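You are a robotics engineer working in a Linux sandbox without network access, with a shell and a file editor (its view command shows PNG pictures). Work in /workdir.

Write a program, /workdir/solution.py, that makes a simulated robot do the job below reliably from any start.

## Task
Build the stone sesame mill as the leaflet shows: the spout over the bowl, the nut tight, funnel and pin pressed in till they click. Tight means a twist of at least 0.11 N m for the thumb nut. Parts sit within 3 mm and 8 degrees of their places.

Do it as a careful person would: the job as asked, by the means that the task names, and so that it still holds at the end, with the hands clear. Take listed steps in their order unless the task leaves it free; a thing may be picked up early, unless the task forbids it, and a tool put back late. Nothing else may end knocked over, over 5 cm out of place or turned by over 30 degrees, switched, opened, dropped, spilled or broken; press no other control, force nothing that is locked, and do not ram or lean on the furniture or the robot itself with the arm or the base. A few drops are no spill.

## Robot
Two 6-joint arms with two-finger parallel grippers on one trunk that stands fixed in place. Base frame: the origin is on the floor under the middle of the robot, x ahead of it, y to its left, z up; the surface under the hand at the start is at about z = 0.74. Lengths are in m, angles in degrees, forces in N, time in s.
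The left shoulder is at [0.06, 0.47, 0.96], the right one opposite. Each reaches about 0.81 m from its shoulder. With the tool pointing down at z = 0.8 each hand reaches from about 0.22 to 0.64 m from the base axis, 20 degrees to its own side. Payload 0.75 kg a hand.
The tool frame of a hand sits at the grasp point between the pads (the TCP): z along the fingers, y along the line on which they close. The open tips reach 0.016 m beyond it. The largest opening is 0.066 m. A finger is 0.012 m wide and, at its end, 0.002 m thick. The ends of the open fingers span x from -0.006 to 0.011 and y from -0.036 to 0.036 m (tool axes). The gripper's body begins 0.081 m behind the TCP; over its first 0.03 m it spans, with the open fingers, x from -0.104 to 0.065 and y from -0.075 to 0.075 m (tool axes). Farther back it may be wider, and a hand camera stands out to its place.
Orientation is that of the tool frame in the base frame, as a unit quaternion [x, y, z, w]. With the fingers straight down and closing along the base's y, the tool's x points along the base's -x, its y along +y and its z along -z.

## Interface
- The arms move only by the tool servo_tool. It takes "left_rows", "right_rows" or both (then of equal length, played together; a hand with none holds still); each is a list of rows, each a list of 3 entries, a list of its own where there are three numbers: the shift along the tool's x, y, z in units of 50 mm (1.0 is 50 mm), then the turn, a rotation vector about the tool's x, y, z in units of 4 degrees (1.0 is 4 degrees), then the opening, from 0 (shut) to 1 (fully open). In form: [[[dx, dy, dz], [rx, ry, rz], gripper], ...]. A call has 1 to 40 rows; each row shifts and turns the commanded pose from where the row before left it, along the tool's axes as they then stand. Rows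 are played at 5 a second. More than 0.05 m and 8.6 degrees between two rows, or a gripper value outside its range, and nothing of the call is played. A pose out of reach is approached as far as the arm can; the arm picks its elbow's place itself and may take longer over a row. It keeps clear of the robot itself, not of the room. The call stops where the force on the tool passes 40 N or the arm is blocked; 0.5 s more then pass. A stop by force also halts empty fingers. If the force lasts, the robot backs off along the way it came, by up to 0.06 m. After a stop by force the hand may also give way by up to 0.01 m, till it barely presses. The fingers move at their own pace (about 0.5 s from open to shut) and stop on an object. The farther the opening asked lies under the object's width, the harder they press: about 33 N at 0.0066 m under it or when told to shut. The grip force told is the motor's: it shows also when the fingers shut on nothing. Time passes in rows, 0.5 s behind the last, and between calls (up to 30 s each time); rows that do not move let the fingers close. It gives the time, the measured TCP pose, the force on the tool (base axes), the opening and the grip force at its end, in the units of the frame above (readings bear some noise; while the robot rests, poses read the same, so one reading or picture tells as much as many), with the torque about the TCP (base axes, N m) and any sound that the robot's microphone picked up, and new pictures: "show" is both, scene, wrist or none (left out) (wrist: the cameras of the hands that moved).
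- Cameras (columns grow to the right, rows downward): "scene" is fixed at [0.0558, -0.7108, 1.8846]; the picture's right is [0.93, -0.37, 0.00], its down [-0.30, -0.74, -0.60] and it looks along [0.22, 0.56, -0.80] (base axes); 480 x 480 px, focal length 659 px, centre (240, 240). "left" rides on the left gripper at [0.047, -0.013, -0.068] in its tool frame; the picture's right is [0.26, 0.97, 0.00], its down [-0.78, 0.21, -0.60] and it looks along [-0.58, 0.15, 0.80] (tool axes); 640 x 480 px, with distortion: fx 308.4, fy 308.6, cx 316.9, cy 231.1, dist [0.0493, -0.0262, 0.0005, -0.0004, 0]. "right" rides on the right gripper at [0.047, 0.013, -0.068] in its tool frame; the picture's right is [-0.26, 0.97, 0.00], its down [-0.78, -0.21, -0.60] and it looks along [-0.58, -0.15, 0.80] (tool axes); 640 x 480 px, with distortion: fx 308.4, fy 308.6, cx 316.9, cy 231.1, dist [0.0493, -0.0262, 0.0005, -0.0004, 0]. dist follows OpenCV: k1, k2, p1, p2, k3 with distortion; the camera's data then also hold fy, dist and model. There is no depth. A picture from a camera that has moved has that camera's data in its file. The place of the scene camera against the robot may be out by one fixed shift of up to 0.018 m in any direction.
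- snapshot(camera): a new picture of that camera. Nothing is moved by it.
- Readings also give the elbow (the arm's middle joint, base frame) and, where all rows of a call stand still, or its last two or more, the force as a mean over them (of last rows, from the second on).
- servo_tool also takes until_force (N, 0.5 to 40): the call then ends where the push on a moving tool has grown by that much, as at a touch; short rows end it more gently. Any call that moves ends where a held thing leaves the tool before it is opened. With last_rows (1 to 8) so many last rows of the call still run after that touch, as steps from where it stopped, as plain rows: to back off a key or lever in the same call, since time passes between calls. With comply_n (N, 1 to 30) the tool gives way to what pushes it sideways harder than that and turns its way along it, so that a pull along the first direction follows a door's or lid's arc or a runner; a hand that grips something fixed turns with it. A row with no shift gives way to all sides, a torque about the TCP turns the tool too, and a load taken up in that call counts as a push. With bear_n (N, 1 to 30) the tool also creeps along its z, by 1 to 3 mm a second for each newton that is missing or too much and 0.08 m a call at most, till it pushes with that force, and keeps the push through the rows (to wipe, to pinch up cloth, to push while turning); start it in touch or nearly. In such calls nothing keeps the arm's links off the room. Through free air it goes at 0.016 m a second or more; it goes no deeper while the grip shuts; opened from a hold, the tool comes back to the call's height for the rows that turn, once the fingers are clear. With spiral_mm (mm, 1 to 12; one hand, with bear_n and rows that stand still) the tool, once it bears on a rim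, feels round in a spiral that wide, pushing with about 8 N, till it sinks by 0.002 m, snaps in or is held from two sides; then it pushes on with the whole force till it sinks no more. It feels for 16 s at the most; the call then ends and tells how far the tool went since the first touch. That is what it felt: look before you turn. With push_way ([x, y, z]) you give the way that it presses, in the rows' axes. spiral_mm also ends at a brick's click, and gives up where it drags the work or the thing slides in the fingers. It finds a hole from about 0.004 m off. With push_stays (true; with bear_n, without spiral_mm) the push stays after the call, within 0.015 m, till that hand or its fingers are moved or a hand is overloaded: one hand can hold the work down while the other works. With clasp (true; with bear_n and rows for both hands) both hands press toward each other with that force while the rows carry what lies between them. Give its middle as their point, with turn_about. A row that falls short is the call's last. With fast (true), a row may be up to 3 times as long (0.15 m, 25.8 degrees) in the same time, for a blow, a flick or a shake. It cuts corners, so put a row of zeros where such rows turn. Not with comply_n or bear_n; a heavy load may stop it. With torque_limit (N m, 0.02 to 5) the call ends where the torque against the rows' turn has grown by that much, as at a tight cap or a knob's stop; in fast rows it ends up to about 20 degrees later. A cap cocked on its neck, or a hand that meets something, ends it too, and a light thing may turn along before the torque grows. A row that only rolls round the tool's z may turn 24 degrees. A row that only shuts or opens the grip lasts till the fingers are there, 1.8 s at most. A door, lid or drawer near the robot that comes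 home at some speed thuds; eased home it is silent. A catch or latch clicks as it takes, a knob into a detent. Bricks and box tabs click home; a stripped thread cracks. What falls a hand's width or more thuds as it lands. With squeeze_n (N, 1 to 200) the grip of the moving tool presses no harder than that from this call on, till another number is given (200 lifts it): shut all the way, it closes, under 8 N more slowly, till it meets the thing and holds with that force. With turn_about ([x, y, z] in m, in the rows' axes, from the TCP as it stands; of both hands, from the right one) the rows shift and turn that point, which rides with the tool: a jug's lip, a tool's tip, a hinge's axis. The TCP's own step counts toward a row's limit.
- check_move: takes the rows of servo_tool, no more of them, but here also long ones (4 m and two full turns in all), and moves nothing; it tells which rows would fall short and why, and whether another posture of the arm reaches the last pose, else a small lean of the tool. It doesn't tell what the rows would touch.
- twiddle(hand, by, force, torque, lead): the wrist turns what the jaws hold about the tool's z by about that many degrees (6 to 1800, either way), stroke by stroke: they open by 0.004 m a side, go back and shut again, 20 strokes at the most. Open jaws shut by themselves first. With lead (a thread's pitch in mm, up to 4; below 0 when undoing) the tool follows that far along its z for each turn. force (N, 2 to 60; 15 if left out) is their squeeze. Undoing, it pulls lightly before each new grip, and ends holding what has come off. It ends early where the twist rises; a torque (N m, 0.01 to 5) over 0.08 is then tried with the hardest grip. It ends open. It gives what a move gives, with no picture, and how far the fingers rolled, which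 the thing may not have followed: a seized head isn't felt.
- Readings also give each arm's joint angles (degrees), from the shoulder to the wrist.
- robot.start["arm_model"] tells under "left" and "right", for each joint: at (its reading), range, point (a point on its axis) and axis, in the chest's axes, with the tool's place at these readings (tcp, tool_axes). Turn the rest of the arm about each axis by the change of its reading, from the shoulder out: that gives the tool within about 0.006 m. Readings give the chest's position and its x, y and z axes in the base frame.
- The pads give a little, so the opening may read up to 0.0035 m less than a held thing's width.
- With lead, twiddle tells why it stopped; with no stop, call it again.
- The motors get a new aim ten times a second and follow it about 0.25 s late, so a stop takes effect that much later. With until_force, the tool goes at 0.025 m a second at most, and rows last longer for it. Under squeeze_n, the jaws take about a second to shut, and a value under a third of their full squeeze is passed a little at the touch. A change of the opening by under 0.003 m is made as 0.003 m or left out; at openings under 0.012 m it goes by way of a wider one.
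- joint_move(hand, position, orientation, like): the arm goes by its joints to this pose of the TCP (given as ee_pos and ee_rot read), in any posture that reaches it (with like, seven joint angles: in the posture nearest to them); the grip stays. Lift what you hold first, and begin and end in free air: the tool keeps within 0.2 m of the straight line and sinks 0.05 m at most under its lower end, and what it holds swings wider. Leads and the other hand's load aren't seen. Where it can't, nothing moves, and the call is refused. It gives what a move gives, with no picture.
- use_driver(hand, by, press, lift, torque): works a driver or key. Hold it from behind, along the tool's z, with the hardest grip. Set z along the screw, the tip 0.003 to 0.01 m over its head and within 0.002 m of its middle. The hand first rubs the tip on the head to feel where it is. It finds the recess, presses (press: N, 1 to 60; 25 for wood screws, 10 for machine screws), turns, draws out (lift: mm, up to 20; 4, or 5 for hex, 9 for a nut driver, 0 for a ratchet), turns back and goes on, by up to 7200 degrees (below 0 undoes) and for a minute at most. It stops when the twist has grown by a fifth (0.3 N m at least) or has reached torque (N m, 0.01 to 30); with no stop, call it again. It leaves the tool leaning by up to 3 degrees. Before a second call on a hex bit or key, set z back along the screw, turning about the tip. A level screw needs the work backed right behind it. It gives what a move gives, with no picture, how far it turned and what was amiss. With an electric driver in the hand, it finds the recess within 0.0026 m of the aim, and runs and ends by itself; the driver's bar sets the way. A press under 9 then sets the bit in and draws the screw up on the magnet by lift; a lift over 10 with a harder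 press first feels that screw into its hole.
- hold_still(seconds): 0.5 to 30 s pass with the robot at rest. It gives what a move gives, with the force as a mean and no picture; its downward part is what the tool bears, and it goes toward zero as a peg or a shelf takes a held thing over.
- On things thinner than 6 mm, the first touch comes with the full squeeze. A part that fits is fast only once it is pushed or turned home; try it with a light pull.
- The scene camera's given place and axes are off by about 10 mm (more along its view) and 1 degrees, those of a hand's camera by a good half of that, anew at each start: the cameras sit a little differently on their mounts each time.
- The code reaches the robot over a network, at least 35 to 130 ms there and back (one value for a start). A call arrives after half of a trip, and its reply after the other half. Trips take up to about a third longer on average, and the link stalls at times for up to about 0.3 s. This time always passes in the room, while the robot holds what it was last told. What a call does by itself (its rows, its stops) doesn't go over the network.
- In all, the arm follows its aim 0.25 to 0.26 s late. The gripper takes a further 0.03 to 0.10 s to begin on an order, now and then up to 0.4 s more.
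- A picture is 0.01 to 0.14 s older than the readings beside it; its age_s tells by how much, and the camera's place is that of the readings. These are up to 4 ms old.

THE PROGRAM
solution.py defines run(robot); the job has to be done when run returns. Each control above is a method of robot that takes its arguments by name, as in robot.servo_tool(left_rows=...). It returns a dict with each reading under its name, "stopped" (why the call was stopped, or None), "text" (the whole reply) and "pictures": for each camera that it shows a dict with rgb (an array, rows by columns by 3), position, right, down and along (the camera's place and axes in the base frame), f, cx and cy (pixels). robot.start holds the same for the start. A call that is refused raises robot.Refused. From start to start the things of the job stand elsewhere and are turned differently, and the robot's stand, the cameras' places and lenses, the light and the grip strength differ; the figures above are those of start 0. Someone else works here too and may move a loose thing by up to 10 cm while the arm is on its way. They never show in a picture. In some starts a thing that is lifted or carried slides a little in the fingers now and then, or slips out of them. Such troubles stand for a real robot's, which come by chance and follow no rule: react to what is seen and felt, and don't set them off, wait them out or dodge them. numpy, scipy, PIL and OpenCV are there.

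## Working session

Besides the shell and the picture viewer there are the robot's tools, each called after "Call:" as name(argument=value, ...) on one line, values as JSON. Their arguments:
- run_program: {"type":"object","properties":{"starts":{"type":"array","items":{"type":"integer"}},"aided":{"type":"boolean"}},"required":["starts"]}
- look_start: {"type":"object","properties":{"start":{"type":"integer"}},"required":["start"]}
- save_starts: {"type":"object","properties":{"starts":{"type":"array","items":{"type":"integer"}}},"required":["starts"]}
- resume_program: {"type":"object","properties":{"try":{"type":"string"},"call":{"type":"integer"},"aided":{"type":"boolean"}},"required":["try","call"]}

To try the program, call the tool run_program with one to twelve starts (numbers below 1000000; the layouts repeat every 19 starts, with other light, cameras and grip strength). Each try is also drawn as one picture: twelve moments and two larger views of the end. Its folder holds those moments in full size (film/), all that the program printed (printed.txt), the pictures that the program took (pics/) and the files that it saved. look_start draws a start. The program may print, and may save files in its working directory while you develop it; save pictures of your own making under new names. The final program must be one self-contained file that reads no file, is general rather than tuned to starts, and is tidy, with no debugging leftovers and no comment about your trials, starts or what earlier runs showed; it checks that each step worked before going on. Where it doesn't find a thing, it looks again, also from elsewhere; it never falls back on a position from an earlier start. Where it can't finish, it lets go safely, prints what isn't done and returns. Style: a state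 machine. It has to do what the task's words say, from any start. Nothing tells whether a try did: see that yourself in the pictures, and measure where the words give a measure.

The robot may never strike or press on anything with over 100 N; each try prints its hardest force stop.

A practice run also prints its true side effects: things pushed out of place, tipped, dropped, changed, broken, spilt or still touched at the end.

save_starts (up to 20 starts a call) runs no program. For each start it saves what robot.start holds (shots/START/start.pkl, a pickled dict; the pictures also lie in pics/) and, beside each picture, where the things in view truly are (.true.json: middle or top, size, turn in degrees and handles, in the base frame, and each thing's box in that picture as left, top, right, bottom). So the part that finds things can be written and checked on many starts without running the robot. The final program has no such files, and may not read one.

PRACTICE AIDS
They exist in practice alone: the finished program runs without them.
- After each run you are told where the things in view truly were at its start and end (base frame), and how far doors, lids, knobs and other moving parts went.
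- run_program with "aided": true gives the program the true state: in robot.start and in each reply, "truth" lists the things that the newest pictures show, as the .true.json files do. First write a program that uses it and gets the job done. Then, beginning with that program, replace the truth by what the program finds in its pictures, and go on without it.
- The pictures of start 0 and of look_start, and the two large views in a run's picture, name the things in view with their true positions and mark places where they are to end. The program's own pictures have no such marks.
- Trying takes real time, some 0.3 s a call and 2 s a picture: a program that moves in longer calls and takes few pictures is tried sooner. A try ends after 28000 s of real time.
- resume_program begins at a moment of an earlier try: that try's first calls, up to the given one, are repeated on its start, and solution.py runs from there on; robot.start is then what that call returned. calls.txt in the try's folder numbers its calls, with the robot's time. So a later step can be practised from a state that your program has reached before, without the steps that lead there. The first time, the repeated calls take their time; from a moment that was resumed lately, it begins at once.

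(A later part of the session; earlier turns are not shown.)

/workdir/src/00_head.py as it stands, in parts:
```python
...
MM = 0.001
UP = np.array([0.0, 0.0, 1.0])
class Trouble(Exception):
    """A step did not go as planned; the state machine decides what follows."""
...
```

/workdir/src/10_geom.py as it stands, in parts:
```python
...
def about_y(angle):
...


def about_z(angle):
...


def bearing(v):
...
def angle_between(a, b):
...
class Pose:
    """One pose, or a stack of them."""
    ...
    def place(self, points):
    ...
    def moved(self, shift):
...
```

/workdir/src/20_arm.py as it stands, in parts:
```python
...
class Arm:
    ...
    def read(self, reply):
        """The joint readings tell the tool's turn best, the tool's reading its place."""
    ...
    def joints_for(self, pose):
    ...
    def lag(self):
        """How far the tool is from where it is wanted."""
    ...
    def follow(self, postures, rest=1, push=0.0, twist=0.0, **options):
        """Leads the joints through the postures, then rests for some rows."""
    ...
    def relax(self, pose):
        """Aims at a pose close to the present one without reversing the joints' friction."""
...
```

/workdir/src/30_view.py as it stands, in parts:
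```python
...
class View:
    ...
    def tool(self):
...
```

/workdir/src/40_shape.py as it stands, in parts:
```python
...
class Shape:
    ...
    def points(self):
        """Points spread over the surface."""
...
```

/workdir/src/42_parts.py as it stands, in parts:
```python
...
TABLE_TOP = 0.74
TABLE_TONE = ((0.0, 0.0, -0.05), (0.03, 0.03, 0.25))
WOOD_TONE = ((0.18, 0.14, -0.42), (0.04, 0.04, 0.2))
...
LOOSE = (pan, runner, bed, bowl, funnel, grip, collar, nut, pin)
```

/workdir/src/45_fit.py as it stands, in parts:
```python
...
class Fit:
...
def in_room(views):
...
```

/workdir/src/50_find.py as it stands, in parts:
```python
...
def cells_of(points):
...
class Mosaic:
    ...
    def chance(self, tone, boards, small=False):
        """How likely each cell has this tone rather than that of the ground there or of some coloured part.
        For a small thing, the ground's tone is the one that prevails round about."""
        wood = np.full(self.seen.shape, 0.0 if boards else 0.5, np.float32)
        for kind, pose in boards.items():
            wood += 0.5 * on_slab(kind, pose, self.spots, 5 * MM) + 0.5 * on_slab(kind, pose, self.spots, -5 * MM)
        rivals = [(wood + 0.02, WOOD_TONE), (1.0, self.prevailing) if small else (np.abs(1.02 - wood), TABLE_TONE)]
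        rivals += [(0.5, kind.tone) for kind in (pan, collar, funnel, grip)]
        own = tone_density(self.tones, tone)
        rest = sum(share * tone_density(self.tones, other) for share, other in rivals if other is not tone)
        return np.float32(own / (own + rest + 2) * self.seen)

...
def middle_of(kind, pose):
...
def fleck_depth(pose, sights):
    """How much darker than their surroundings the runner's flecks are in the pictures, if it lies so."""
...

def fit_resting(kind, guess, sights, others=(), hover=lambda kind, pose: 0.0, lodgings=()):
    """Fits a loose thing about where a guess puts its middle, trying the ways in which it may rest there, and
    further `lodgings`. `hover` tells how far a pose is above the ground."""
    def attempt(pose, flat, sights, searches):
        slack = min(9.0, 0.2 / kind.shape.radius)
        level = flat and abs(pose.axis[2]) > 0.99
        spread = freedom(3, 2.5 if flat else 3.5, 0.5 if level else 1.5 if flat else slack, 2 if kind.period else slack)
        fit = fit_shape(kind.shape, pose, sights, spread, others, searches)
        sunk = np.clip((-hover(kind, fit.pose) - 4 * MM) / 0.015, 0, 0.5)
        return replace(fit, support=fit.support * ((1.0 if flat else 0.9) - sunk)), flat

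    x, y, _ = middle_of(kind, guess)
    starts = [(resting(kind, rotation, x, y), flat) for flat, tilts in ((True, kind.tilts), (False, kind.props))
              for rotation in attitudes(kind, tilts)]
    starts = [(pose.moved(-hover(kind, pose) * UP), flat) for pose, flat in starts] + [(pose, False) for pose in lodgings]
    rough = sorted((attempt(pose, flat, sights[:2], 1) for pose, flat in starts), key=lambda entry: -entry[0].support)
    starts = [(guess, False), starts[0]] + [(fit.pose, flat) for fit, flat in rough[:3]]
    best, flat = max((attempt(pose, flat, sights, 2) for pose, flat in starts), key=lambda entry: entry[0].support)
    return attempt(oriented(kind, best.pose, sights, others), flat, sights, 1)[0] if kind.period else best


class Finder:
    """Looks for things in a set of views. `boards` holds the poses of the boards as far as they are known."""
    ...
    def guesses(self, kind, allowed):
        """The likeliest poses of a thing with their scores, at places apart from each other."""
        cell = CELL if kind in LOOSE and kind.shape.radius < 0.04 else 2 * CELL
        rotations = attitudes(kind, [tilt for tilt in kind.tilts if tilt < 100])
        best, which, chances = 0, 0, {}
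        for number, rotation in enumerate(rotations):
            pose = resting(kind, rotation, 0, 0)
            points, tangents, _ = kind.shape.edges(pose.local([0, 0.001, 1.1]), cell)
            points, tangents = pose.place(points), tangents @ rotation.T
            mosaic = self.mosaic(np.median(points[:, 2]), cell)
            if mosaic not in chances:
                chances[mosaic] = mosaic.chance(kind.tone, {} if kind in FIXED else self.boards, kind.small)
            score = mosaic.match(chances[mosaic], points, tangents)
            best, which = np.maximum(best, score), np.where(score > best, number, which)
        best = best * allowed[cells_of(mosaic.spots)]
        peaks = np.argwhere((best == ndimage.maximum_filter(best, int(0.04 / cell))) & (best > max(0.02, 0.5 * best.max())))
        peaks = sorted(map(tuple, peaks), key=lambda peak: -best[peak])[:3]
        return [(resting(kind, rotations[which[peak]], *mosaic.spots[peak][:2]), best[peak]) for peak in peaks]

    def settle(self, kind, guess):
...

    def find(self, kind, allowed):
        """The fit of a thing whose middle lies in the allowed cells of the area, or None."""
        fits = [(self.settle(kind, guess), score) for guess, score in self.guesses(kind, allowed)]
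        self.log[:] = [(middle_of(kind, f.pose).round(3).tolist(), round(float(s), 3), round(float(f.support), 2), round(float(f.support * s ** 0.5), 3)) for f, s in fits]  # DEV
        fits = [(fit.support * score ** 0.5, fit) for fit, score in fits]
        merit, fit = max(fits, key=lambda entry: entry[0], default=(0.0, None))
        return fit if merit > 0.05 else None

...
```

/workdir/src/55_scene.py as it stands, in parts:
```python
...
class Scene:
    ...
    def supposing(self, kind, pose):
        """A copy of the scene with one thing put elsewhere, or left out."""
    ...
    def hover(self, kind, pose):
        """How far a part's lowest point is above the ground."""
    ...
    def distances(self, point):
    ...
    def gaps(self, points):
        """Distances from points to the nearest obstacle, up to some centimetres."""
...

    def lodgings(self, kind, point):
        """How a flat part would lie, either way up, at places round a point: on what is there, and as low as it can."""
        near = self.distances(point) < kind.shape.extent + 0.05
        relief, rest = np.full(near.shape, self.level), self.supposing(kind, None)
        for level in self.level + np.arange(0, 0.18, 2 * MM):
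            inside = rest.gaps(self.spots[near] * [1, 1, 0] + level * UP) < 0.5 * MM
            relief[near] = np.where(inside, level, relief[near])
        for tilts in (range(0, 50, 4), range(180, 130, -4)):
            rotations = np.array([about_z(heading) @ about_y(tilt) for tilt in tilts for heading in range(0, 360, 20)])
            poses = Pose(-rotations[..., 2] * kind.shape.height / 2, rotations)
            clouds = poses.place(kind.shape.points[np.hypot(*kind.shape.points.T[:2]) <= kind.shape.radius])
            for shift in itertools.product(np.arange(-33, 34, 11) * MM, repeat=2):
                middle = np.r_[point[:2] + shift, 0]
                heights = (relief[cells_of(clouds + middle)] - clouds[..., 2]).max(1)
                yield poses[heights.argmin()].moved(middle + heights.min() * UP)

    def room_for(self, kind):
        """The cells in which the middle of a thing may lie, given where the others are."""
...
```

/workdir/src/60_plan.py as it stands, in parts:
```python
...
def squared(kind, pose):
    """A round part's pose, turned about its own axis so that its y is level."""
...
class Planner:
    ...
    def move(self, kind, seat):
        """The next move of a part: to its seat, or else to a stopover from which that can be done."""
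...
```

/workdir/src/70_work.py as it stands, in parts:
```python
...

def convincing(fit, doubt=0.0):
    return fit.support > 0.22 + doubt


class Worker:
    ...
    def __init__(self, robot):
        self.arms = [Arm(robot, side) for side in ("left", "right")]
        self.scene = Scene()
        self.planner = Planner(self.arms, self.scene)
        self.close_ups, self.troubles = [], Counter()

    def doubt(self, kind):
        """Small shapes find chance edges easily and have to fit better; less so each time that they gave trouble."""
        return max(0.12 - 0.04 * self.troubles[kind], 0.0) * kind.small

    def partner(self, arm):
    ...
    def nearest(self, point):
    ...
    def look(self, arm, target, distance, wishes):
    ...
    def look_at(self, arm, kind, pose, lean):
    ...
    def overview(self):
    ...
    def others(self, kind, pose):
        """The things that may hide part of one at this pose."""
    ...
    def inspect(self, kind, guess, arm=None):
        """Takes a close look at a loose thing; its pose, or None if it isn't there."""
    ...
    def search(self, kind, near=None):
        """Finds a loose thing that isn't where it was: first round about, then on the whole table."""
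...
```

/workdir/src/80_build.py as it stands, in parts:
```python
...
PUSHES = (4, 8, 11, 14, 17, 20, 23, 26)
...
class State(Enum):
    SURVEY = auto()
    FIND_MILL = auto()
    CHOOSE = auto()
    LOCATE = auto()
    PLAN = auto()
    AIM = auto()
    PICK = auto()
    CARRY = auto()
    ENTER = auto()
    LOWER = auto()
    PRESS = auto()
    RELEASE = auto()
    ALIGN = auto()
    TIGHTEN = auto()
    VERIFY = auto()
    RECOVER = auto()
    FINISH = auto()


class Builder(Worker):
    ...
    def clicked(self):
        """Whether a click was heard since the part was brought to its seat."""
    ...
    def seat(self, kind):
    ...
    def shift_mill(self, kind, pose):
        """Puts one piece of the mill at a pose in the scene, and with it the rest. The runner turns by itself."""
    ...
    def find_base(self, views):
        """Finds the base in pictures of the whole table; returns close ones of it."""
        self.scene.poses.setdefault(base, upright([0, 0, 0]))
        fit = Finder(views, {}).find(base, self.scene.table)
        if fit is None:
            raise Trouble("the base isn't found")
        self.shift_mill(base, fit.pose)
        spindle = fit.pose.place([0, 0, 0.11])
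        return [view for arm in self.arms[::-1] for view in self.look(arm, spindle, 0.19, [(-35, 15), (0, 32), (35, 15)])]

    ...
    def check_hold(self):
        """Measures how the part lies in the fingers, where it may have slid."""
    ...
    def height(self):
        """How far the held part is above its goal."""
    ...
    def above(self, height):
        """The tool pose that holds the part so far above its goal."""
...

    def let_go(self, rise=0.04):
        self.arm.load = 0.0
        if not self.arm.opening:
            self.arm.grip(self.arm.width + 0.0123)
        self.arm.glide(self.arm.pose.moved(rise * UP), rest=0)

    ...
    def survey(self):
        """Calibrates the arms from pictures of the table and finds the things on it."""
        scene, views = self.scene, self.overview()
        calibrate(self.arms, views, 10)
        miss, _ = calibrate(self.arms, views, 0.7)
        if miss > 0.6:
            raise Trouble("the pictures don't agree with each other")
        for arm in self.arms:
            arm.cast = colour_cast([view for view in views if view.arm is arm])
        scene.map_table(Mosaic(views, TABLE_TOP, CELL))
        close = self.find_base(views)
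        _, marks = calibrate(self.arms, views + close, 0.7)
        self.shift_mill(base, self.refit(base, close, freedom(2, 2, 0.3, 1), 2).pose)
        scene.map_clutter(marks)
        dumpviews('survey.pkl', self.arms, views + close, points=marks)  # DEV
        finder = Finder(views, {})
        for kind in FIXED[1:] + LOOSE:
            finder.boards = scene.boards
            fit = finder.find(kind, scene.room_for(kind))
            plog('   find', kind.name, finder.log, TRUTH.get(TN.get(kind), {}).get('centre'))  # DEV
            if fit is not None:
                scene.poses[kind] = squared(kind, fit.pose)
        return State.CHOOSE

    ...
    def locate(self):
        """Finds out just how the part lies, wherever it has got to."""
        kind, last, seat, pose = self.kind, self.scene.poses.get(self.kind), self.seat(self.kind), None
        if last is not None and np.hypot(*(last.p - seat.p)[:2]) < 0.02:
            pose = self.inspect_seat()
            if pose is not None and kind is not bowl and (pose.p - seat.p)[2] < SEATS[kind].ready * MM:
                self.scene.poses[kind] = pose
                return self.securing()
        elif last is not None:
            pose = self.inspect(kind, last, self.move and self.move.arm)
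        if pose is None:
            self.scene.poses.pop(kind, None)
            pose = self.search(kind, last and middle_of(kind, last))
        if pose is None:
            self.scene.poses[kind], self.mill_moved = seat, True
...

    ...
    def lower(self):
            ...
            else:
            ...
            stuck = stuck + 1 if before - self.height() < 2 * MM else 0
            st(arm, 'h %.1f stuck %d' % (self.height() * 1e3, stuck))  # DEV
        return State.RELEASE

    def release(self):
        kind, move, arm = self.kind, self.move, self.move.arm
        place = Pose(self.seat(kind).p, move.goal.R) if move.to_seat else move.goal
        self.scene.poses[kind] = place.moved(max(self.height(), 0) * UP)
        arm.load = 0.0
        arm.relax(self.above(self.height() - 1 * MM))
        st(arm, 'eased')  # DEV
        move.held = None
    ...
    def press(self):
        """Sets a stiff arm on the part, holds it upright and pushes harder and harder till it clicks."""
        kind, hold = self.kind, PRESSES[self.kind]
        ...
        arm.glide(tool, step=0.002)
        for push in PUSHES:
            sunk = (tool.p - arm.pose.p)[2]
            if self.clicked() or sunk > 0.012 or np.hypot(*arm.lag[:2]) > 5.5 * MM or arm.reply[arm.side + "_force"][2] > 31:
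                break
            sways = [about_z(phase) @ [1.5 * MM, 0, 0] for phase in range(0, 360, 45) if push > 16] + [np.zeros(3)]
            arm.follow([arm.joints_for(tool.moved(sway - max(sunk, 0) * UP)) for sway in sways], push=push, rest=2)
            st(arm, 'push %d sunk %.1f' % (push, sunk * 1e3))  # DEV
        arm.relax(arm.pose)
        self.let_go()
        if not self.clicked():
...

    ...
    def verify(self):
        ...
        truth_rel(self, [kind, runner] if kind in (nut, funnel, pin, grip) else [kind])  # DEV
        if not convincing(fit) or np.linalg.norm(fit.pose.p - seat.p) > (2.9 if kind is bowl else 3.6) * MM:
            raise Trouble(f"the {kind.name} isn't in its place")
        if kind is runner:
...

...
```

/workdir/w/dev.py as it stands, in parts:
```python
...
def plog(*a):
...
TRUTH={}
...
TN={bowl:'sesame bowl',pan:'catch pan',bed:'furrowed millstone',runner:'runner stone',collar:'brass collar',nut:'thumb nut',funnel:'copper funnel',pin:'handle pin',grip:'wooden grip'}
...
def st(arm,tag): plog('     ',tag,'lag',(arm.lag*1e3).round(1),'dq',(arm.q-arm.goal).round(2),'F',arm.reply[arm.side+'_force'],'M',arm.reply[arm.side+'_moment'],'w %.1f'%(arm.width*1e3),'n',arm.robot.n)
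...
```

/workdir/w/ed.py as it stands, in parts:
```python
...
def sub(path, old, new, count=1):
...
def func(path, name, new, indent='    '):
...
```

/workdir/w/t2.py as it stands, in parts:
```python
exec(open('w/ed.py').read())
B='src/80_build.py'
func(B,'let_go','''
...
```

```bash
cd /workdir; export OMP_NUM_THREADS=1; cat > w/e.py <<'EOF'
exec(open('w/ed.py').read())
sub('src/50_find.py','''        rivals = [(wood + 0.02, WOOD_TONE), (1.0, self.prevailing) if small else (np.abs(1.02 - wood), TABLE_TONE)]
''','''        rivals = [(wood + 0.02, WOOD_TONE), (np.abs(1.02 - wood) * (0.15 if small else 1), TABLE_TONE)]
        rivals += [(1.0, self.prevailing)] if small else []
''')
sub('src/50_find.py','''            best, which = np.maximum(best, score)''','''            if kind is pin and abs(rotation[2, 2]) < 0.5:  # what goes on beyond its ends is the edge of something else
                nearby, length = cv2.dilate(score, np.ones((11, 11))), rotation[:2, 2] * (kind.shape.height + 0.01) / cell
                score = score - np.maximum(*(np.roll(nearby, np.int32(way * length), (0, 1)) for way in (1, -1)))
            best, which = np.maximum(best, score)''')
EOF
python w/e.py && (python w/t8.py 0 2 > w/o1.txt &  python w/t8.py 1 2 > w/o2.txt; wait); cat w/o1.txt w/o2.txt
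```

```text
fallen898 23 pin 0.11/0.20 [ 0.58 -0.08]
fallen891 4 pin 0.23/0.19 [ 0.33 -0.07]
029_start19 18 funnel 0.24/0.06  | grip 0.72/0.06  | collar 1.00/0.05  | nut 0.89/0.13  | pin 0.46/0.19 
029_start23 18 funnel 0.55/0.04  | grip 0.72/0.05  | collar 0.42/0.07  | nut 0.90/0.09  | pin 0.46/0.19 
029_start28 18 funnel 0.43/0.09  | grip 0.77/0.13  | collar 1.01/0.06  | nut 0.88/0.20  | pin 0.31/0.19 [0.2 0.6]
029_start32 18 funnel 0.30/0.04  | grip 0.72/0.05  | collar 0.92/0.05  | nut 0.89/0.19  | pin 0.50/0.25 
029_start34 18 funnel 0.35/0.06  | grip 0.55/0.13  | collar 0.79/0.07  | nut 0.83/0.15  | pin 0.34/0.20 
029_start36 18 funnel 0.17/0.05  | grip 0.78/0.08  | collar 0.87/0.07  | nut 1.10/0.10  | pin 0.59/0.18 
030_start38 18 funnel 0.23/0.07  | grip 0.73/0.08  | collar 0.99/0.08  | nut 0.99/0.06  | pin 0.38/0.20 
030_start40 18 funnel 0.36/0.05  | grip 0.62/0.14  | collar 0.96/0.05  | nut 1.04/0.19  | pin 0.53/0.18 
030_start42 18 funnel 0.60/0.06  | grip 0.72/0.06  | collar 0.50/0.06  | nut 0.91/0.15  | pin 0.44/0.20 
030_start44 18 funnel 0.13/0.05  | grip 0.65/0.12  | collar 0.80/0.04  | nut 1.09/0.08  | pin 0.23/0.21 [0.62 0.03]
030_start46 18 funnel 0.52/0.05  | grip 0.69/0.15  | collar 1.05/0.07  | nut 0.90/0.09  | pin 0.37/0.19 
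030_start48 18 funnel 0.45/0.05  | grip 0.58/0.08  | collar 1.02/0.05  | nut 0.92/0.24  | pin 0.38/0.24 [0.19 0.02]
fallen898 23 pin 0.11/0.20 [ 0.58 -0.08]
fallen891 4 pin 0.23/0.19 [ 0.33 -0.07]
029_start21 18 funnel 0.33/0.05  | grip 0.70/0.11  | collar 0.97/0.06  | nut 1.03/0.20  | pin 0.51/0.17 
029_start25 18 funnel 0.09/0.05  | grip 0.72/0.10  | collar 0.74/0.04  | nut 1.08/0.09  | pin 0.34/0.21 [0.62 0.03]
029_start29 18 funnel 0.44/0.05  | grip 0.75/0.12  | collar 0.93/0.05  | nut 1.03/0.08  | pin 0.34/0.19 
029_start33 18 funnel 0.10/0.04  | grip 0.78/0.06  | collar 0.82/0.05  | nut 0.93/0.07  | pin 0.39/0.19 
029_start35 18 funnel 0.19/0.05  | grip 0.83/0.06  | collar 0.91/0.07  | nut 0.83/0.21  | pin 0.42/0.19 
029_start37 18 funnel 0.24/0.03  | grip 0.70/0.16  | collar 0.75/0.08  | nut 0.84/0.14  | pin 0.48/0.19 
030_start39 18 funnel 0.25/0.06  | grip 0.65/0.24  | collar 0.84/0.05  | nut 1.05/0.09  | pin 0.16/0.34 [ 0.53 -0.56]
030_start41 18 funnel 0.33/0.05  | grip 0.63/0.08  | collar 0.98/0.04  | nut 0.83/0.22  | pin 0.54/0.17 
030_start43 18 funnel 0.21/0.10  | grip 0.52/0.09  | collar 0.68/0.05  | nut 1.01/0.09  | pin 0.31/0.18 
030_start45 18 funnel 0.26/0.14  | grip 0.49/0.16  | collar 0.81/0.05  | nut 0.70/0.10  | pin 0.50/0.19 
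030_start47 18 funnel 0.42/0.07  | grip 0.77/0.11  | collar 1.03/0.05  | nut 0.89/0.18  | pin 0.31/0.14 
030_start49 18 funnel 0.31/0.05  | grip 0.60/0.13  | collar 0.93/0.06  | nut 0.87/0.06  | pin 0.35/0.16 
```

```bash
cd /workdir; export OMP_NUM_THREADS=1; cat > w/e.py <<'EOF'
exec(open('w/ed.py').read())
P='src/50_find.py'
sub(P,'''(best > max(0.02, 0.5 * best.max())))
        peaks = sorted(map(tuple, peaks), key=lambda peak: -best[peak])[:3]''','''(best > max(0.02, 0.4 * best.max())))
        peaks = sorted(map(tuple, peaks), key=lambda peak: -best[peak])[:8 if kind.small else 3]''')
func(P,'find','''    def find(self, kind, allowed):
        """Poses that a thing may have with its middle in the allowed cells of the area, the likeliest first."""
        fits = [(self.settle(kind, guess), score) for guess, score in self.guesses(kind, allowed)]
        self.log[:] = sorted([(middle_of(kind, f.pose).round(3).tolist(), round(float(s), 3), round(float(f.support), 2), round(float(f.support * s ** 0.5), 3)) for f, s in fits], key=lambda e: -e[3])[:4]  # DEV
        merits = [(fit.support * score ** 0.5, fit.pose) for fit, score in fits]
        return [pose for merit, pose in sorted(merits, key=lambda entry: -entry[0]) if merit > 0.05]
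''')
P='src/70_work.py'
sub(P,'''self.close_ups, self.troubles = [], Counter()''','''self.close_ups, self.troubles, self.dead_ends = [], Counter(), []''')
func(P,'doubt','''    def doubt(self, kind):
        """How much better than large shapes a part has to fit; less so each time that it gave trouble."""
        return max(SMALL_DOUBT - 0.04 * self.troubles[kind], 0.0) * kind.small
''')
sub(P,'''

def convincing(''','''# Small shapes find chance edges easily.
SMALL_DOUBT = 0.12


def convincing(''')
func(P,'inspect','''    def inspect(self, kind, guess, arm):
        """Takes a close look at where a loose thing may be; gives its fit there and the views."""
        views = self.look_at(arm, kind, guess, 5)
        lodgings = self.scene.lodgings(kind, middle_of(kind, guess)) if self.troubles[kind] and kind in (pan, bed, runner) else ()
        fit = fit_resting(kind, guess, in_room(views), self.others(kind, guess), self.scene.hover, lodgings)
        plog('   inspect', kind.name, arm.side, 'sup %.2f' % fit.support, 'moved', ((middle_of(kind, fit.pose) - middle_of(kind, guess)) * 1e3).round(1), 'tilt %.0f' % angle_between(fit.pose.axis, UP), 'yaw %.1f' % bearing(fit.pose.R[:, 0]), 'flecks %.3f' % fleck_depth(fit.pose, in_room(views)) if kind is runner else '', 'hover %.1f' % (1e3 * self.scene.hover(kind, fit.pose)), middle_of(kind, fit.pose).round(4), TRUTH.get(TN[kind], {}).get('centre'), TRUTH.get(TN[kind], {}).get('yaw'))  # DEV
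        KEEP.append((kind, fit.pose, views))  # DEV
        return fit, views
''')
func(P,'seek','''    def candidates(self, kind, views, allowed):
        """The likeliest poses of a loose thing in the views, other than at places already looked at in vain."""
        for spot in self.dead_ends:
            allowed = allowed & (self.scene.distances(spot) > 0.025)
        known = [pose.place(other.shape.points) for other, pose in self.scene.poses.items() if other in LOOSE]
        finder = Finder(views, self.scene.boards, known)
        poses = finder.find(kind, allowed & self.scene.room_for(kind))[:4]
        plog('   seek', kind.name, finder.log)  # DEV
        for pose in poses:
            yield pose
            self.dead_ends.append(middle_of(kind, pose))

    def leads(self, kind, last):
        """Where to look for a loose thing: where it last was, round about there, and on the whole table."""
        if last is not None:
            yield last
            spot = np.r_[middle_of(kind, last)[:2], TABLE_TOP]
            views = self.look(self.nearest(spot), spot, 0.26, [(-50, 0), (0, -15), (50, 0), (0, 20)])
            yield from self.candidates(kind, views, self.scene.distances(spot) < 0.16)
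        yield from self.candidates(kind, self.overview(), self.scene.table)
''')
func(P,'search','''    def search(self, kind, arm=None):
        """The pose of a loose thing, wherever it has got to, or None. If no fit is beyond doubt, the best has to do."""
        last, looks = self.scene.poses.pop(kind, None), [(Fit(None, 0.0, 0), [])]
        for guess in self.leads(kind, last):
            looks.append(self.inspect(kind, guess, arm if arm and guess is last else self.nearest(guess.p)))
            if convincing(looks[-1][0], SMALL_DOUBT * kind.small):
                self.dead_ends = []
                break
        fit, self.close_ups = max(looks, key=lambda look: look[0].support)
        return squared(kind, fit.pose) if convincing(fit, self.doubt(kind)) else None
''')
P='src/80_build.py'
sub(P,'''        fit = Finder(views, {}).find(base, self.scene.table)
        if fit is None:
            raise Trouble("the base isn't found")
        self.shift_mill(base, fit.pose)
        spindle = fit.pose.place([0, 0, 0.11])''','''        poses = Finder(views, {}).find(base, self.scene.table)
        if not poses:
            raise Trouble("the base isn't found")
        self.shift_mill(base, poses[0])
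        spindle = poses[0].place([0, 0, 0.11])''')
sub(P,'''            fit = finder.find(kind, scene.room_for(kind))
            plog('   find', kind.name, finder.log, TRUTH.get(TN.get(kind), {}).get('centre'))  # DEV
            if fit is not None:
                scene.poses[kind] = squared(kind, fit.pose)
''','''            for pose in finder.find(kind, scene.room_for(kind))[:1]:
                scene.poses[kind] = squared(kind, pose)
            plog('   find', kind.name, finder.log, TRUTH.get(TN.get(kind), {}).get('centre'))  # DEV
''')
sub(P,'''        elif last is not None:
            pose = self.inspect(kind, last, self.move and self.move.arm)
        if pose is None:
            self.scene.poses.pop(kind, None)
            pose = self.search(kind, last and middle_of(kind, last))
''','''        pose = pose or self.search(kind, self.move and self.move.arm)
''')
# lodgings: upright only
P='src/55_scene.py'
func(P,'lodgings','''    def lodgings(self, kind, point):
        """How a flat part would lie at places round a point: on what is there, and as low as it can."""
        near = self.distances(point) < kind.shape.extent + 0.05
        relief, rest = np.full(near.shape, self.level), self.supposing(kind, None)
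        for level in self.level + np.arange(0, 0.18, 2 * MM):
            inside = rest.gaps(self.spots[near] * [1, 1, 0] + level * UP) < 0.5 * MM
            relief[near] = np.where(inside, level, relief[near])
        rotations = np.array([about_z(heading) @ about_y(tilt) for tilt in range(0, 50, 4) for heading in range(0, 360, 20)])
        poses = Pose(-rotations[..., 2] * kind.shape.height / 2, rotations)
        clouds = poses.place(kind.shape.points[np.hypot(*kind.shape.points.T[:2]) <= kind.shape.radius])
        for shift in itertools.product(np.arange(-33, 34, 11) * MM, repeat=2):
            middle = np.r_[point[:2] + shift, 0]
            heights = (relief[cells_of(clouds + middle)] - clouds[..., 2]).max(1)
            yield poses[heights.argmin()].moved(middle + heights.min() * UP)
''')
EOF
python w/e.py; awk '/LOCATE handle pin/{p=1} p' runs/030_start43/log.txt | head -52 | cut -c1-230
```

```text
LOCATE handle pin n 783 t 1652
   inspect handle pin right sup 0.57 moved [ 2.7 -2.6  0.2] tilt 97 yaw 47.6  hover -0.2 [ 0.4422 -0.1608  0.7583] [0.437, -0.165, 0.756] -53.0
PLAN handle pin n 788 t 1660
   move 4.9 right True lean 90 [-14.5   0.   31. ]
AIM handle pin n 788 t 1660
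   refit runner stone sup 0.37 n 200 moved [-0.  -0.5  0.7] [-0.1  0.1 -0.2]
   runner turned by -0.1
PICK handle pin n 792 t 1666
   refit base sup 0.51 n 77 moved [-1.  -0.5  0.1] [-0.  -0.   0.1]
   refit handle pin sup 0.63 n 80 moved [ 1.   0.5 -1.1] [ 0.  -0.  -0.4]
   refit handle pin sup 0.57 n 240 moved [ 0.2  0.  -0. ] [ 0.1 -0.  -0. ]
      down 14 lag [1.  0.1 0.7] dq [-0.07  0.03 -0.23  0.02  0.19 -0.07] F [0.9, 0.5, 3.7] M [-0.25, 0.21, 0.07] w 21.1 n 797
      down 0 lag [ 1.3  0.2 -0.5] dq [-0.09  0.22 -0.32  0.08  0.09 -0.02] F [-0.4, 0.2, 4.2] M [-0.25, 0.22, 0.04] w 21.1 n 798
   refit handle pin sup 0.60 n 343 moved [ 0.2 -0.  -0. ] [ 0.1 -0.1  0. ]
      shut lag [ 1.8  0.7 -0.8] dq [-0.11  0.23 -0.22  0.18 -0.32 -0.43] F [5.2, 4.2, 5.6] M [-0.29, 0.25, 0.09] w 8.6 n 800
   in hand sup 0.71/0.71 [-29.8   0.1  14.2] moved [ 0.2  0.  -0.6] [ 0.1 -1.6 -0.4] wide [-1.8 -0.3  1.7] [ 0.1 -1.3 -0.4] w 8.6
CARRY handle pin n 802 t 1677
      over lag [-1.2  0.6 -8. ] dq [-0.02  0.11  0.34  0.3  -1.15  0.09] F [-9.4, -11.0, 3.7] M [0.26, -0.12, -0.23] w 8.6 n 804
   in hand sup 0.64/0.63 [-29.8   0.1  14.2] moved [-0.2  0.3  0. ] [-0.   0.4 -0.5] wide [ 0.1  1.1 -2.9] [ 0.2 -1.7 -1.2] w 8.6
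   refit base sup 0.48 n 77 moved [-1.   0.8  0.4] [-0.1  0.  -0.1]
ENTER handle pin n 806 t 1688
      down 14 lag [-0.   0.8 -0.8] dq [ 0.02  0.15 -0.28  0.18 -0.31 -0.24] F [-12.9, -16.1, 4.8] M [0.17, -0.27, -0.09] w 8.6 n 807
      down 0 lag [-0.9  0.2 -0.7] dq [ 0.03 -0.09  0.26 -0.29 -0.01  0.26] F [-11.5, -13.5, 5.8] M [-0.15, 0.29, 0.12] w 8.6 n 808
      probe 0 0 h 11.6 lag [0.5 1.4 7.4] dq [ 0.04 -0.32 -0.44  0.11 -0.08 -0.21] F [-10.1, -12.3, 11.1] M [-0.14, 0.34, 0.14] w 8.6 n 809
   in hand sup 0.76/0.74 [-29.8   0.1  14.2] moved [-0.1  0.1  0.5] [-0.   1.  -0.2] wide [0.  0.3 0. ] [-0.   1.1 -0.3] w 8.6
      down 14 lag [0.  0.8 0.9] dq [ 0.08  0.1  -0.35  0.44 -0.04 -0.55] F [-8.0, -9.2, 5.9] M [-0.1, 0.34, 0.12] w 8.6 n 812
      down 0 lag [-1.   1.5 -0.8] dq [ 0.08  0.2  -0.21 -0.36 -0.09  0.35] F [-11.3, -12.7, 4.7] M [0.15, -0.04, -0.14] w 8.6 n 813
      down 14 lag [-1.1  0.1  0.4] dq [ 0.02 -0.32  0.4  -0.18 -0.25  0.06] F [-7.9, -8.9, 4.2] M [-0.1, 0.3, 0.16] w 8.6 n 815
      down 0 lag [ 0.4 -0.4 -0.1] dq [ 0.01  0.06 -0.05  0.22  0.18 -0.22] F [-10.4, -12.0, 5.6] M [-0.12, 0.3, 0.1] w 8.6 n 816
      probe 0 0 h 11.8 lag [0.1 1.2 7.7] dq [ 0.04 -0.52 -0.17  0.07 -0.13  0.08] F [-6.3, -7.7, 9.0] M [-0.15, 0.37, 0.1] w 8.6 n 817
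   in hand sup 0.72/0.71 [-29.8   0.1  14.2] moved [-0.   0.1 -0.1] [-0.   0.3 -0.2] wide [ 0.1  0.3 -0.8] [-0.1  0.2 -0.3] w 8.6
      down 14 lag [-0.8  1.7 -1.7] dq [ 0.06  0.19 -0.29 -0.02 -0.5   0.05] F [-12.0, -13.1, 4.9] M [-0.08, 0.29, 0.12] w 8.6 n 820
      down 0 lag [-0.4  0.5 -0.4] dq [ 0.05  0.02 -0.06  0.11 -0.13  0.02] F [-11.2, -12.9, 6.4] M [-0.12, 0.3, 0.14] w 8.6 n 821
      probe 1 0 h 11.9 lag [-0.1  0.9  7.8] dq [ 0.02 -0.54  0.02 -0.39  0.17  0.41] F [-8.3, -9.9, 9.9] M [-0.13, 0.29, 0.13] w 8.6 n 822
   in hand sup 0.73/0.74 [-29.8   0.1  14.2] moved [ 0.1  0.1 -0.5] [-0.  -0.1 -0.1] wide [ 0.2 -0.4  2.6] [0.3 3.8 0.5] w 8.6
      down 14 lag [-0.1  0.   1. ] dq [-0.01 -0.06  0.04 -0.27  0.13  0.32] F [-0.5, -0.9, 3.6] M [-0.12, 0.25, 0.14] w 8.6 n 825
      down 0 lag [-0.4  0.4 -1.2] dq [-0.02  0.04  0.05 -0.35 -0.18  0.11] F [-11.0, -14.1, 6.3] M [-0.06, 0.34, 0.1] w 8.6 n 826
      probe -1 0 h 7.9 lag [-0.4 -0.4  3.8] dq [ 0.05 -0.32  0.3  -0.19  0.58  0.02] F [-12.0, -14.0, 10.6] M [-0.18, 0.33, 0.07] w 8.6 n 827
LOWER handle pin n 827 t 1733
      h 7.9 stuck 1 lag [-0.3 -0.5  7.6] dq [-0.02 -0.69  0.51 -0.72  0.64  0.67] F [-6.3, -8.6, 7.1] M [-0.15, 0.35, 0.06] w 8.6 n 828
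RELEASE handle pin n 828 t 1734
      eased lag [-0.3 -0.5  0.7] dq [ 0.01  0.2   0.1  -0.85  1.07  0.89] F [-1.7, -2.0, 0.6] M [0.15, -0.3, -0.14] w 8.6 n 829
PRESS handle pin n 831 t 1739
   pressing left lean 45 [-46.  52.  58.  44.  50. -76.]
   refit handle pin sup 0.16 n 80 moved [-0.4 -0.4  0.5] [ 0.9  0.6 -0. ]
TROUBLE the handle pin isn't where it was
RECOVER handle pin n 834 t 1746
CHOOSE handle pin n 835 t 1748
FIND_MILL handle pin n 835 t 1748
   refit base sup 0.44 n 146 moved [-0.4 -0.9 -0.3] [ 0.1 -0.   0.3]
CHOOSE handle pin n 885 t 1814
LOCATE handle pin n 885 t 1814
```

```bash
cd /workdir; for s in 38 39 40 41 42 44 45 46 47 48 49; do echo "== $s"; awk '/LOCATE handle pin/{p=1} /LOCATE wooden/{p=0} p' runs/030_start$s/log.txt | grep -E "move |probe|eased|push|TROUBLE|heard|pressing|on seat" | sed -E 's/dq \[[^]]*\]//; s/ M \[[^]]*\]//' | cut -c1-130 | head -24; done
```

```text
== 38
   move 4.1 right False lean 100 [-13.3   0.    6.7]
      eased lag [ 1.3 -1.3  1.1]  F [1.3, 2.1, 3.7] w 10.3 n 638
   move 5.6 right True lean 73 [-13.    0.   41.1]
      probe 0 0 h 7.0 lag [-0.1  0.4  2.9]  F [-4.2, -9.3, 8.2] w 8.6 n 667
      eased lag [-0.3  0.6  0.9]  F [-3.1, -7.4, 4.6] w 8.6 n 669
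   pressing left lean 10 [-50.  51.  50.   5.  71. -11.]
TROUBLE the left arm was stopped: stopped in row 5 (left hand): the force on the tool passed its limit at 40 N (the readings are f
   on seat sup 0.26 [-0.4 -0.6  9. ] tilt 2.5
   move 6.1 left True lean 20 [-0.9  1.1 42.8]
TROUBLE the handle pin isn't where it was
   on seat sup 0.20 [ 0.9 -2.   6.3] tilt 1.1
TROUBLE the handle pin isn't found
   on seat sup 0.20 [-0.6 -0.1  8.2] tilt 3.2
TROUBLE the handle pin isn't found
   on seat sup 0.25 [-0.2 -0.6  8.1] tilt 2.8
   pressing left lean 10 [-50.  51.  48.   7.  73. -22.]
TROUBLE the handle pin isn't where it was
   on seat sup 0.30 [-0.6 -0.   8.5] tilt 2.8
   pressing left lean 20 [-54.  47.  57.  19.  64. -51.]
      push 4 sunk 0.6 lag [-3.2  2.8 -9.4]  F [-6.9, 10.0, 0.7] w 0.0 n 1071
      push 8 sunk 9.9 lag [-2.   4.4 -6. ]  F [-2.5, 6.0, 11.3] w 0.0 n 1072
TROUBLE the handle pin doesn't click
   on seat sup 0.17 [ 0.4 -1.3  1. ] tilt 2.2
   move 6.2 left True lean 100 [-13.    4.7  44.6]
== 39
   move 5.9 right True lean 20 [-1.5  0.  42.8]
      probe 0 0 h 6.0 lag [-0.3  0.1  2. ]  F [-5.0, -3.1, 6.8] w 8.8 n 715
      eased lag [0.5 0.5 0.9]  F [-0.9, -0.2, 4.1] w 8.8 n 717
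   pressing right lean 20 [40. 50. 53. -1. 59. -7.]
      push 4 sunk -2.8 lag [0.3 0.1 2.8]  F [9.3, 8.7, 4.9] w 8.8 n 727
      push 8 sunk -2.8 lag [ 0.1 -0.1  2.3]  F [13.9, 11.3, 9.6] w 8.8 n 728
      push 11 sunk -2.3 lag [-0.7 -0.5  2. ]  F [10.0, 8.7, 10.8] w 8.8 n 729
      push 14 sunk -2.0 lag [-2.1 -2.2  0.8]  F [4.8, 3.1, 12.5] w 8.8 n 730
   call 731 servo_tool ['heard: snap']
      push 17 sunk -0.8 lag [-3.2 -2.8 -6.5]  F [3.2, 2.2, 19.0] w 8.8 n 731
== 40
   move 5.6 right True lean 73 [-13.    0.   41.1]
      probe 0 0 h 7.2 lag [-0.4  0.7  3.2]  F [-5.3, -7.0, 7.2] w 8.5 n 759
      eased lag [-0.1  0.6  0. ]  F [5.9, 8.4, 1.9] w 8.5 n 761
   pressing right lean 55 [ 39.  53.  61.  59.  27. -72.]
      push 4 sunk -2.5 lag [ 0.4 -0.1  2.1]  F [1.3, 0.4, 9.5] w 8.5 n 774
      push 8 sunk -2.1 lag [-0.2 -0.2  0.8]  F [-1.4, 0.7, 9.4] w 8.5 n 775
      push 11 sunk -0.8 lag [-0.2 -0.3  0.5]  F [5.9, 4.7, 14.4] w 8.5 n 776
   call 777 servo_tool ['heard: snap']
      push 14 sunk -0.5 lag [-0.9 -0.6 -3. ]  F [7.8, 8.3, 14.6] w 8.4 n 777
== 41
   move 5.6 right True lean 85 [-14.2   0.   38.3]
      probe 0 0 h 7.0 lag [0.8 1.  2.9]  F [-5.1, -11.2, 8.8] w 8.6 n 611
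      eased lag [1.7 1.2 0.9]  F [-1.5, -1.0, 0.1] w 8.6 n 613
   pressing right lean 20 [52. 50. 53.  2. 57. -2.]
TROUBLE the handle pin isn't where it was
   on seat sup 0.48 [-0.9 -0.7  9.7] tilt 4.2
   move 6.1 right True lean 28 [-3.2 -0.6 42.4]
      probe 0 0 h 11.0 lag [1.  0.2 7. ]  F [-3.0, -2.4, 11.2] w 8.6 n 700
      probe 0 0 h 7.0 lag [-0.4  1.   3. ]  F [1.4, 2.8, 7.8] w 8.6 n 708
      eased lag [-0.1  1.   0.9]  F [-6.6, -7.9, 2.7] w 8.6 n 710
   pressing right lean 20 [52. 50. 53.  3. 57. -2.]
      push 4 sunk -2.8 lag [-0.3  0.4  2.8]  F [0.8, 1.8, 3.2] w 8.6 n 720
      push 8 sunk -2.8 lag [-0.4  0.1  2.3]  F [10.1, 11.3, 9.4] w 8.6 n 721
      push 11 sunk -2.3 lag [-0.7 -0.4  1.6]  F [8.6, 11.7, 9.4] w 8.6 n 722
      push 14 sunk -1.6 lag [-2.  -1.7  0.8]  F [4.2, 5.7, 10.9] w 8.6 n 723
      push 17 sunk -0.8 lag [-2.3 -2.5 -5.9]  F [-3.7, -4.5, 15.4] w 8.6 n 724
   call 725 servo_tool ['heard: snap']
      push 20 sunk 5.9 lag [-2.1 -2.8 -1. ]  F [-3.1, -2.8, 20.3] w 8.6 n 725
== 42
   move 5.6 right True lean 85 [-14.2   0.   38.3]
TROUBLE the right arm was stopped: stopped in row 16 (right hand): the held thing left the tool; the commanded pose is now the mea
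   move 5.7 right True lean 85 [-14.2   0.   38.3]
      probe 0 0 h 7.2 lag [0.2 0.4 3.2]  F [-5.6, -9.7, 9.4] w 8.6 n 620
      eased lag [0.4 0.7 0.7]  F [-2.1, -1.6, 1.3] w 8.6 n 622
   pressing right lean 55 [ 44.  53.  61.  63.  34. -82.]
      push 4 sunk -1.5 lag [-0.   0.2 -0.8]  F [1.2, 1.4, 6.5] w 8.6 n 635
      push 8 sunk 0.8 lag [-0.2  0.2 -0.4]  F [6.5, 6.1, 11.0] w 8.6 n 636
      push 11 sunk 1.2 lag [-0.2 -0.2 -1.2]  F [5.2, 6.7, 13.1] w 8.6 n 637
   call 638 servo_tool ['heard: snap']
      push 14 sunk 2.4 lag [-0.9 -0.8 -3.8]  F [4.6, 4.9, 13.9] w 8.6 n 638
== 44
   move 5.6 right True lean 73 [-13.    0.   41.1]
   move 5.6 right True lean 73 [-13.    0.   41.1]
   move 5.6 right True lean 73 [-13.    0.   41.1]
   move 5.6 right True lean 73 [-13.    0.   41.1]
   move 5.6 right True lean 73 [-13.    0.   41.1]
   move 5.6 right True lean 73 [-13.    0.   41.1]
   move 5.6 right True lean 73 [-13.    0.   41.1]
      probe 0 0 h 6.5 lag [0.1 0.2 2.4]  F [-6.5, -4.4, 7.5] w 8.7 n 758
      eased lag [0.2 0.6 0.9]  F [0.8, 0.7, 3.1] w 8.7 n 760
   pressing right lean 55 [ 30.  61.  46.  62.  63. -93.]
      push 4 sunk -3.0 lag [ 0.4 -0.4  2.6]  F [-10.3, -5.4, 10.0] w 8.6 n 770
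      push 8 sunk -2.6 lag [ 0.3 -0.5  1.6]  F [-6.5, -3.2, 14.6] w 8.6 n 771
   call 772 servo_tool ['heard: snap']
      push 11 sunk -1.6 lag [ 0.2 -0.1 -3. ]  F [1.4, 0.8, 14.9] w 8.6 n 772
== 45
   move 5.6 right True lean 85 [-14.2   0.   38.3]
      probe 0 0 h 11.9 lag [0.2 1.3 7.7]  F [-4.1, -9.8, 10.3] w 8.6 n 586
      probe 0 0 h 7.5 lag [ 0.6 -0.2  3.4]  F [-6.1, -9.9, 8.2] w 8.6 n 591
      eased lag [1.1 0.2 1. ]  F [-1.7, -1.7, 2.2] w 8.6 n 593
   pressing right lean 60 [ 60.  53.  63. -72.  28.  92.]
      push 4 sunk -2.7 lag [-0.6 -0.2 -0.8]  F [-1.0, -1.0, 7.5] w 8.6 n 606
      push 8 sunk 0.8 lag [-0.4 -0.6 -1.2]  F [2.0, 3.4, 11.0] w 8.6 n 607
   call 608 servo_tool ['heard: snap']
      push 11 sunk 2.0 lag [-0.8 -0.8 -4.8]  F [2.8, 4.6, 10.6] w 8.6 n 608
== 46
   move 5.6 right True lean 85 [-14.2   0.   38.3]
      probe 0 0 h 7.7 lag [ 0.4 -0.2  3.7]  F [-3.6, -7.8, 7.7] w 8.7 n 576
      eased lag [0.1 0.2 0.9]  F [-4.8, -5.4, 3.7] w 8.7 n 578
   pressing right lean 20 [50. 51. 52. -9. 58. 29.]
      push 4 sunk -3.0 lag [-0.3  0.1  2.2]  F [-9.8, -12.3, 5.6] w 8.4 n 591
      push 8 sunk -2.2 lag [-0.5  0.3  1.1]  F [-5.3, -7.9, 9.2] w 8.4 n 592
      push 11 sunk -1.1 lag [-0.5  0.3  0.6]  F [6.6, 7.6, 16.4] w 8.4 n 593
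   call 594 servo_tool ['heard: snap']
      push 14 sunk -0.6 lag [-1.1 -0.3 -3. ]  F [4.0, 4.2, 15.0] w 8.7 n 594
== 47
   move 5.6 right True lean 85 [-14.2   0.   38.3]
      probe 0 0 h 6.3 lag [ 0.4 -0.3  2.2]  F [-8.1, -8.2, 9.7] w 8.6 n 573
      eased lag [ 0.5 -0.2  0.7]  F [-3.0, -4.6, 1.2] w 8.6 n 575
   pressing right lean 55 [ 60.  46.  75. -73.  29.  94.]
      push 4 sunk -2.7 lag [ 0.4 -0.   2.6]  F [0.4, 2.2, 1.5] w 8.6 n 585
      push 8 sunk -2.6 lag [ 0.8 -0.4  1.8]  F [1.4, 3.1, 5.2] w 8.6 n 586
      push 11 sunk -1.8 lag [ 0.7 -0.6  1.6]  F [5.5, 8.1, 7.0] w 8.6 n 587
      push 14 sunk -1.6 lag [ 0.5 -1.1  1.1]  F [2.7, 3.5, 9.5] w 8.6 n 588
   call 589 servo_tool ['heard: snap']
      push 17 sunk -1.1 lag [-0.2 -0.9 -3. ]  F [-3.9, -9.6, 20.4] w 8.6 n 589
== 48
   move 5.4 right True lean 90 [-12.5   0.   27. ]
      probe 0 0 h 6.7 lag [0.5 1.1 2.5]  F [-4.9, -10.7, 10.0] w 8.7 n 626
      eased lag [0.4 1.3 0.8]  F [-0.6, -0.2, -0.5] w 8.7 n 628
   pressing left lean 20 [-58.  48.  56.  16.  61. -46.]
      push 4 sunk -2.8 lag [0.  0.3 2.5]  F [-7.2, 10.4, 4.7] w 8.7 n 639
      push 8 sunk -2.5 lag [-0.2  0.4  1.5]  F [4.1, -5.7, 13.5] w 8.7 n 640
   call 641 servo_tool ['heard: snap']
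      push 11 sunk -1.5 lag [-0.2  0.3 -3. ]  F [-2.2, 3.2, 10.5] w 8.7 n 641
== 49
   move 5.5 right True lean 85 [-14.2   0.   38.3]
      probe 0 0 h 6.7 lag [ 1.9 -0.5  2.7]  F [-4.2, -12.1, 8.8] w 8.5 n 567
      eased lag [ 1.8 -0.3  0.9]  F [-2.7, -6.0, 2.1] w 8.5 n 569
   pressing right lean 20 [51. 50. 53.  1. 59. -6.]
      push 4 sunk -2.9 lag [0.1 0.  2.9]  F [3.3, 2.8, 1.2] w 8.5 n 582
      push 8 sunk -2.9 lag [-0.  -0.2  2.7]  F [8.3, 8.5, 7.1] w 8.5 n 583
      push 11 sunk -2.7 lag [-0.7 -1.5  2.2]  F [4.7, 5.0, 8.5] w 8.5 n 584
      push 14 sunk -2.2 lag [-1.3 -2.7  0.2]  F [8.5, 10.4, 12.8] w 8.5 n 585
   call 586 servo_tool ['heard: snap']
      push 17 sunk -0.2 lag [-1.3 -3.2 -4.5]  F [-3.4, -5.6, 14.3] w 8.5 n 586
```

```bash
cd /workdir; export OMP_NUM_THREADS=1; cat > w/e.py <<'EOF'
exec(open('w/ed.py').read())
P='src/80_build.py'
sub(P,'''    LOWER = auto()
''','''    LOWER = auto()
    PUSH = auto()
''')
sub(P,'''            st(arm, 'h %.1f stuck %d' % (self.height() * 1e3, stuck))  # DEV
        return State.RELEASE
''','''            st(arm, 'h %.1f stuck %d' % (self.height() * 1e3, stuck))  # DEV
        return State.PUSH if self.kind is pin and self.move.to_seat else State.RELEASE

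    def push(self):
        """Let go, the pin would stand loose; so it is pushed home at once, as far as the fingers hold on it."""
        self.push_down(self.above(self.height()), self.height() + 2 * MM)
        st(self.arm, 'pushed h %.1f' % (self.height() * 1e3))  # DEV
        self.check_hold()  # DEV
        return State.RELEASE
''')
sub(P,'''        for push in PUSHES:
            sunk = (tool.p - arm.pose.p)[2]
            if self.clicked() or sunk > 0.012 or np.hypot(*arm.lag[:2]) > 5.5 * MM or arm.reply[arm.side + "_force"][2] > 31:
                break
            sways = [about_z(phase) @ [1.5 * MM, 0, 0] for phase in range(0, 360, 45) if push > 16] + [np.zeros(3)]
            arm.follow([arm.joints_for(tool.moved(sway - max(sunk, 0) * UP)) for sway in sways], push=push, rest=2)
            st(arm, 'push %d sunk %.1f' % (push, sunk * 1e3))  # DEV
        arm.relax(arm.pose)
''','''        self.push_down(tool, 0.012)
        arm.relax(arm.pose)
''')
sub(P,'''    def let_go(self''','''    def push_down(self, tool, depth):
        """Pushes down from a tool pose harder and harder, till there is a click or the tool has sunk by a depth."""
        arm = self.arm
        for push in PUSHES:
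            sunk = (tool.p - arm.pose.p)[2]
            if self.clicked() or sunk > depth or np.hypot(*arm.lag[:2]) > 5.5 * MM or arm.reply[arm.side + "_force"][2] > 31:
                return
            sways = [about_z(phase) @ [1.5 * MM, 0, 0] for phase in range(0, 360, 45) if push > 16] + [np.zeros(3)]
            arm.follow([arm.joints_for(tool.moved(sway - max(sunk, 0) * UP)) for sway in sways], push=push, rest=2)
            st(arm, 'push %d sunk %.1f' % (push, sunk * 1e3))  # DEV

    def let_go(self''')
sub(P,'''"""Sets a stiff arm on the part, holds it upright and pushes harder and harder till it clicks."""''','''"""Sets a stiff arm on the part, holds it upright and pushes till it clicks."""''')
# bowl tilt
sub(P,'''        if not convincing(fit) or np.linalg.norm(fit.pose.p - seat.p) > (2.9 if kind is bowl else 3.6) * MM:
''','''        shift, tilt = np.linalg.norm(fit.pose.p - seat.p), angle_between(fit.pose.axis, seat.axis)
        if not convincing(fit) or shift > (2.9 if kind is bowl else 3.6) * MM or tilt > (2.2 if kind is bowl else 7):
''')
EOF
python w/e.py; echo runs/030_start43/ck/806_ENTER_handle.pkl | sed 's#^#/workdir/#' > w/resume.txt; cat w/mk.sh; cat w/e6.py; grep -n "806\b" runs/030_start43/calls.txt | head -3; ls runs | tail -3
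```

```text
#!/bin/bash
cat "$@" > /workdir/solution.py
run=devrun
806:806 1484.4 s snapshot
030_start47
030_start48
030_start49
```

```bash
cd /workdir; w/mk.sh src/*.py w/dev.py w/e6.py; python -c "import ast;ast.parse(open('solution.py').read())"
```

```text
(no output)
```

Call:
resume_program(try="030_start43", call=806, aided=true)

```text
start 43: the program ran to its end; ended at 2133 s after 341 calls; force stops 3, the hardest at 40 N; side effects: none; picture: runs/031_start43/film.png
truly, at the start (base frame, m): mill base middle [0.499, 0.062, 0.826], turned -113.0 degrees; sesame bowl middle [0.607, -0.211, 0.761], turned -47.0 degrees; catch pan middle [0.398, 0.376, 0.756], turned -77.0 degrees; furrowed millstone middle [0.535, 0.548, 0.764], turned -127.0 degrees; runner stone middle [0.54, 0.333, 0.769], turned -77.0 degrees; brass collar middle [0.315, -0.103, 0.752], turned 95.0 degrees; wooden grip middle [0.43, -0.311, 0.771], turned -170.0 degrees; thumb nut middle [0.425, -0.374, 0.748], turned 68.0 degrees; copper funnel middle [0.296, -0.018, 0.752], turned 118.0 degrees; handle pin middle [0.434, -0.162, 0.756], turned -130.0 degrees; mill fittings board middle [0.455, -0.215, 0.751], turned -90.0 degrees; millstone board middle [0.452, 0.377, 0.744], turned -77.0 degrees
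truly, at the end (base frame, m): mill base middle [0.561, 0.102, 0.826], turned -114.0 degrees; sesame bowl middle [0.53, 0.034, 0.779], turned 11.0 degrees; catch pan middle [0.57, 0.121, 0.814], turned -114.0 degrees; furrowed millstone middle [0.576, 0.134, 0.838], turned -113.0 degrees; runner stone middle [0.576, 0.134, 0.865], turned -112.0 degrees; brass collar middle [0.576, 0.134, 0.892], turned 172.0 degrees; wooden grip middle [0.43, -0.311, 0.771], turned -170.0 degrees; thumb nut middle [0.576, 0.134, 0.907], turned 21.0 degrees; copper funnel middle [0.59, 0.167, 0.882], turned 15.0 degrees; handle pin middle [0.586, 0.106, 0.88], turned 85.0 degrees; millstone board middle [0.452, 0.377, 0.744], turned -77.0 degrees; blue tea bowl middle [0.423, -0.638, 0.763], turned -90.0 degrees; mill fittings board middle [0.455, -0.215, 0.751], turned -90.0 degrees
Not done: handle pin, wooden grip. The last trouble: no grasp takes the handle pin to its place.
```

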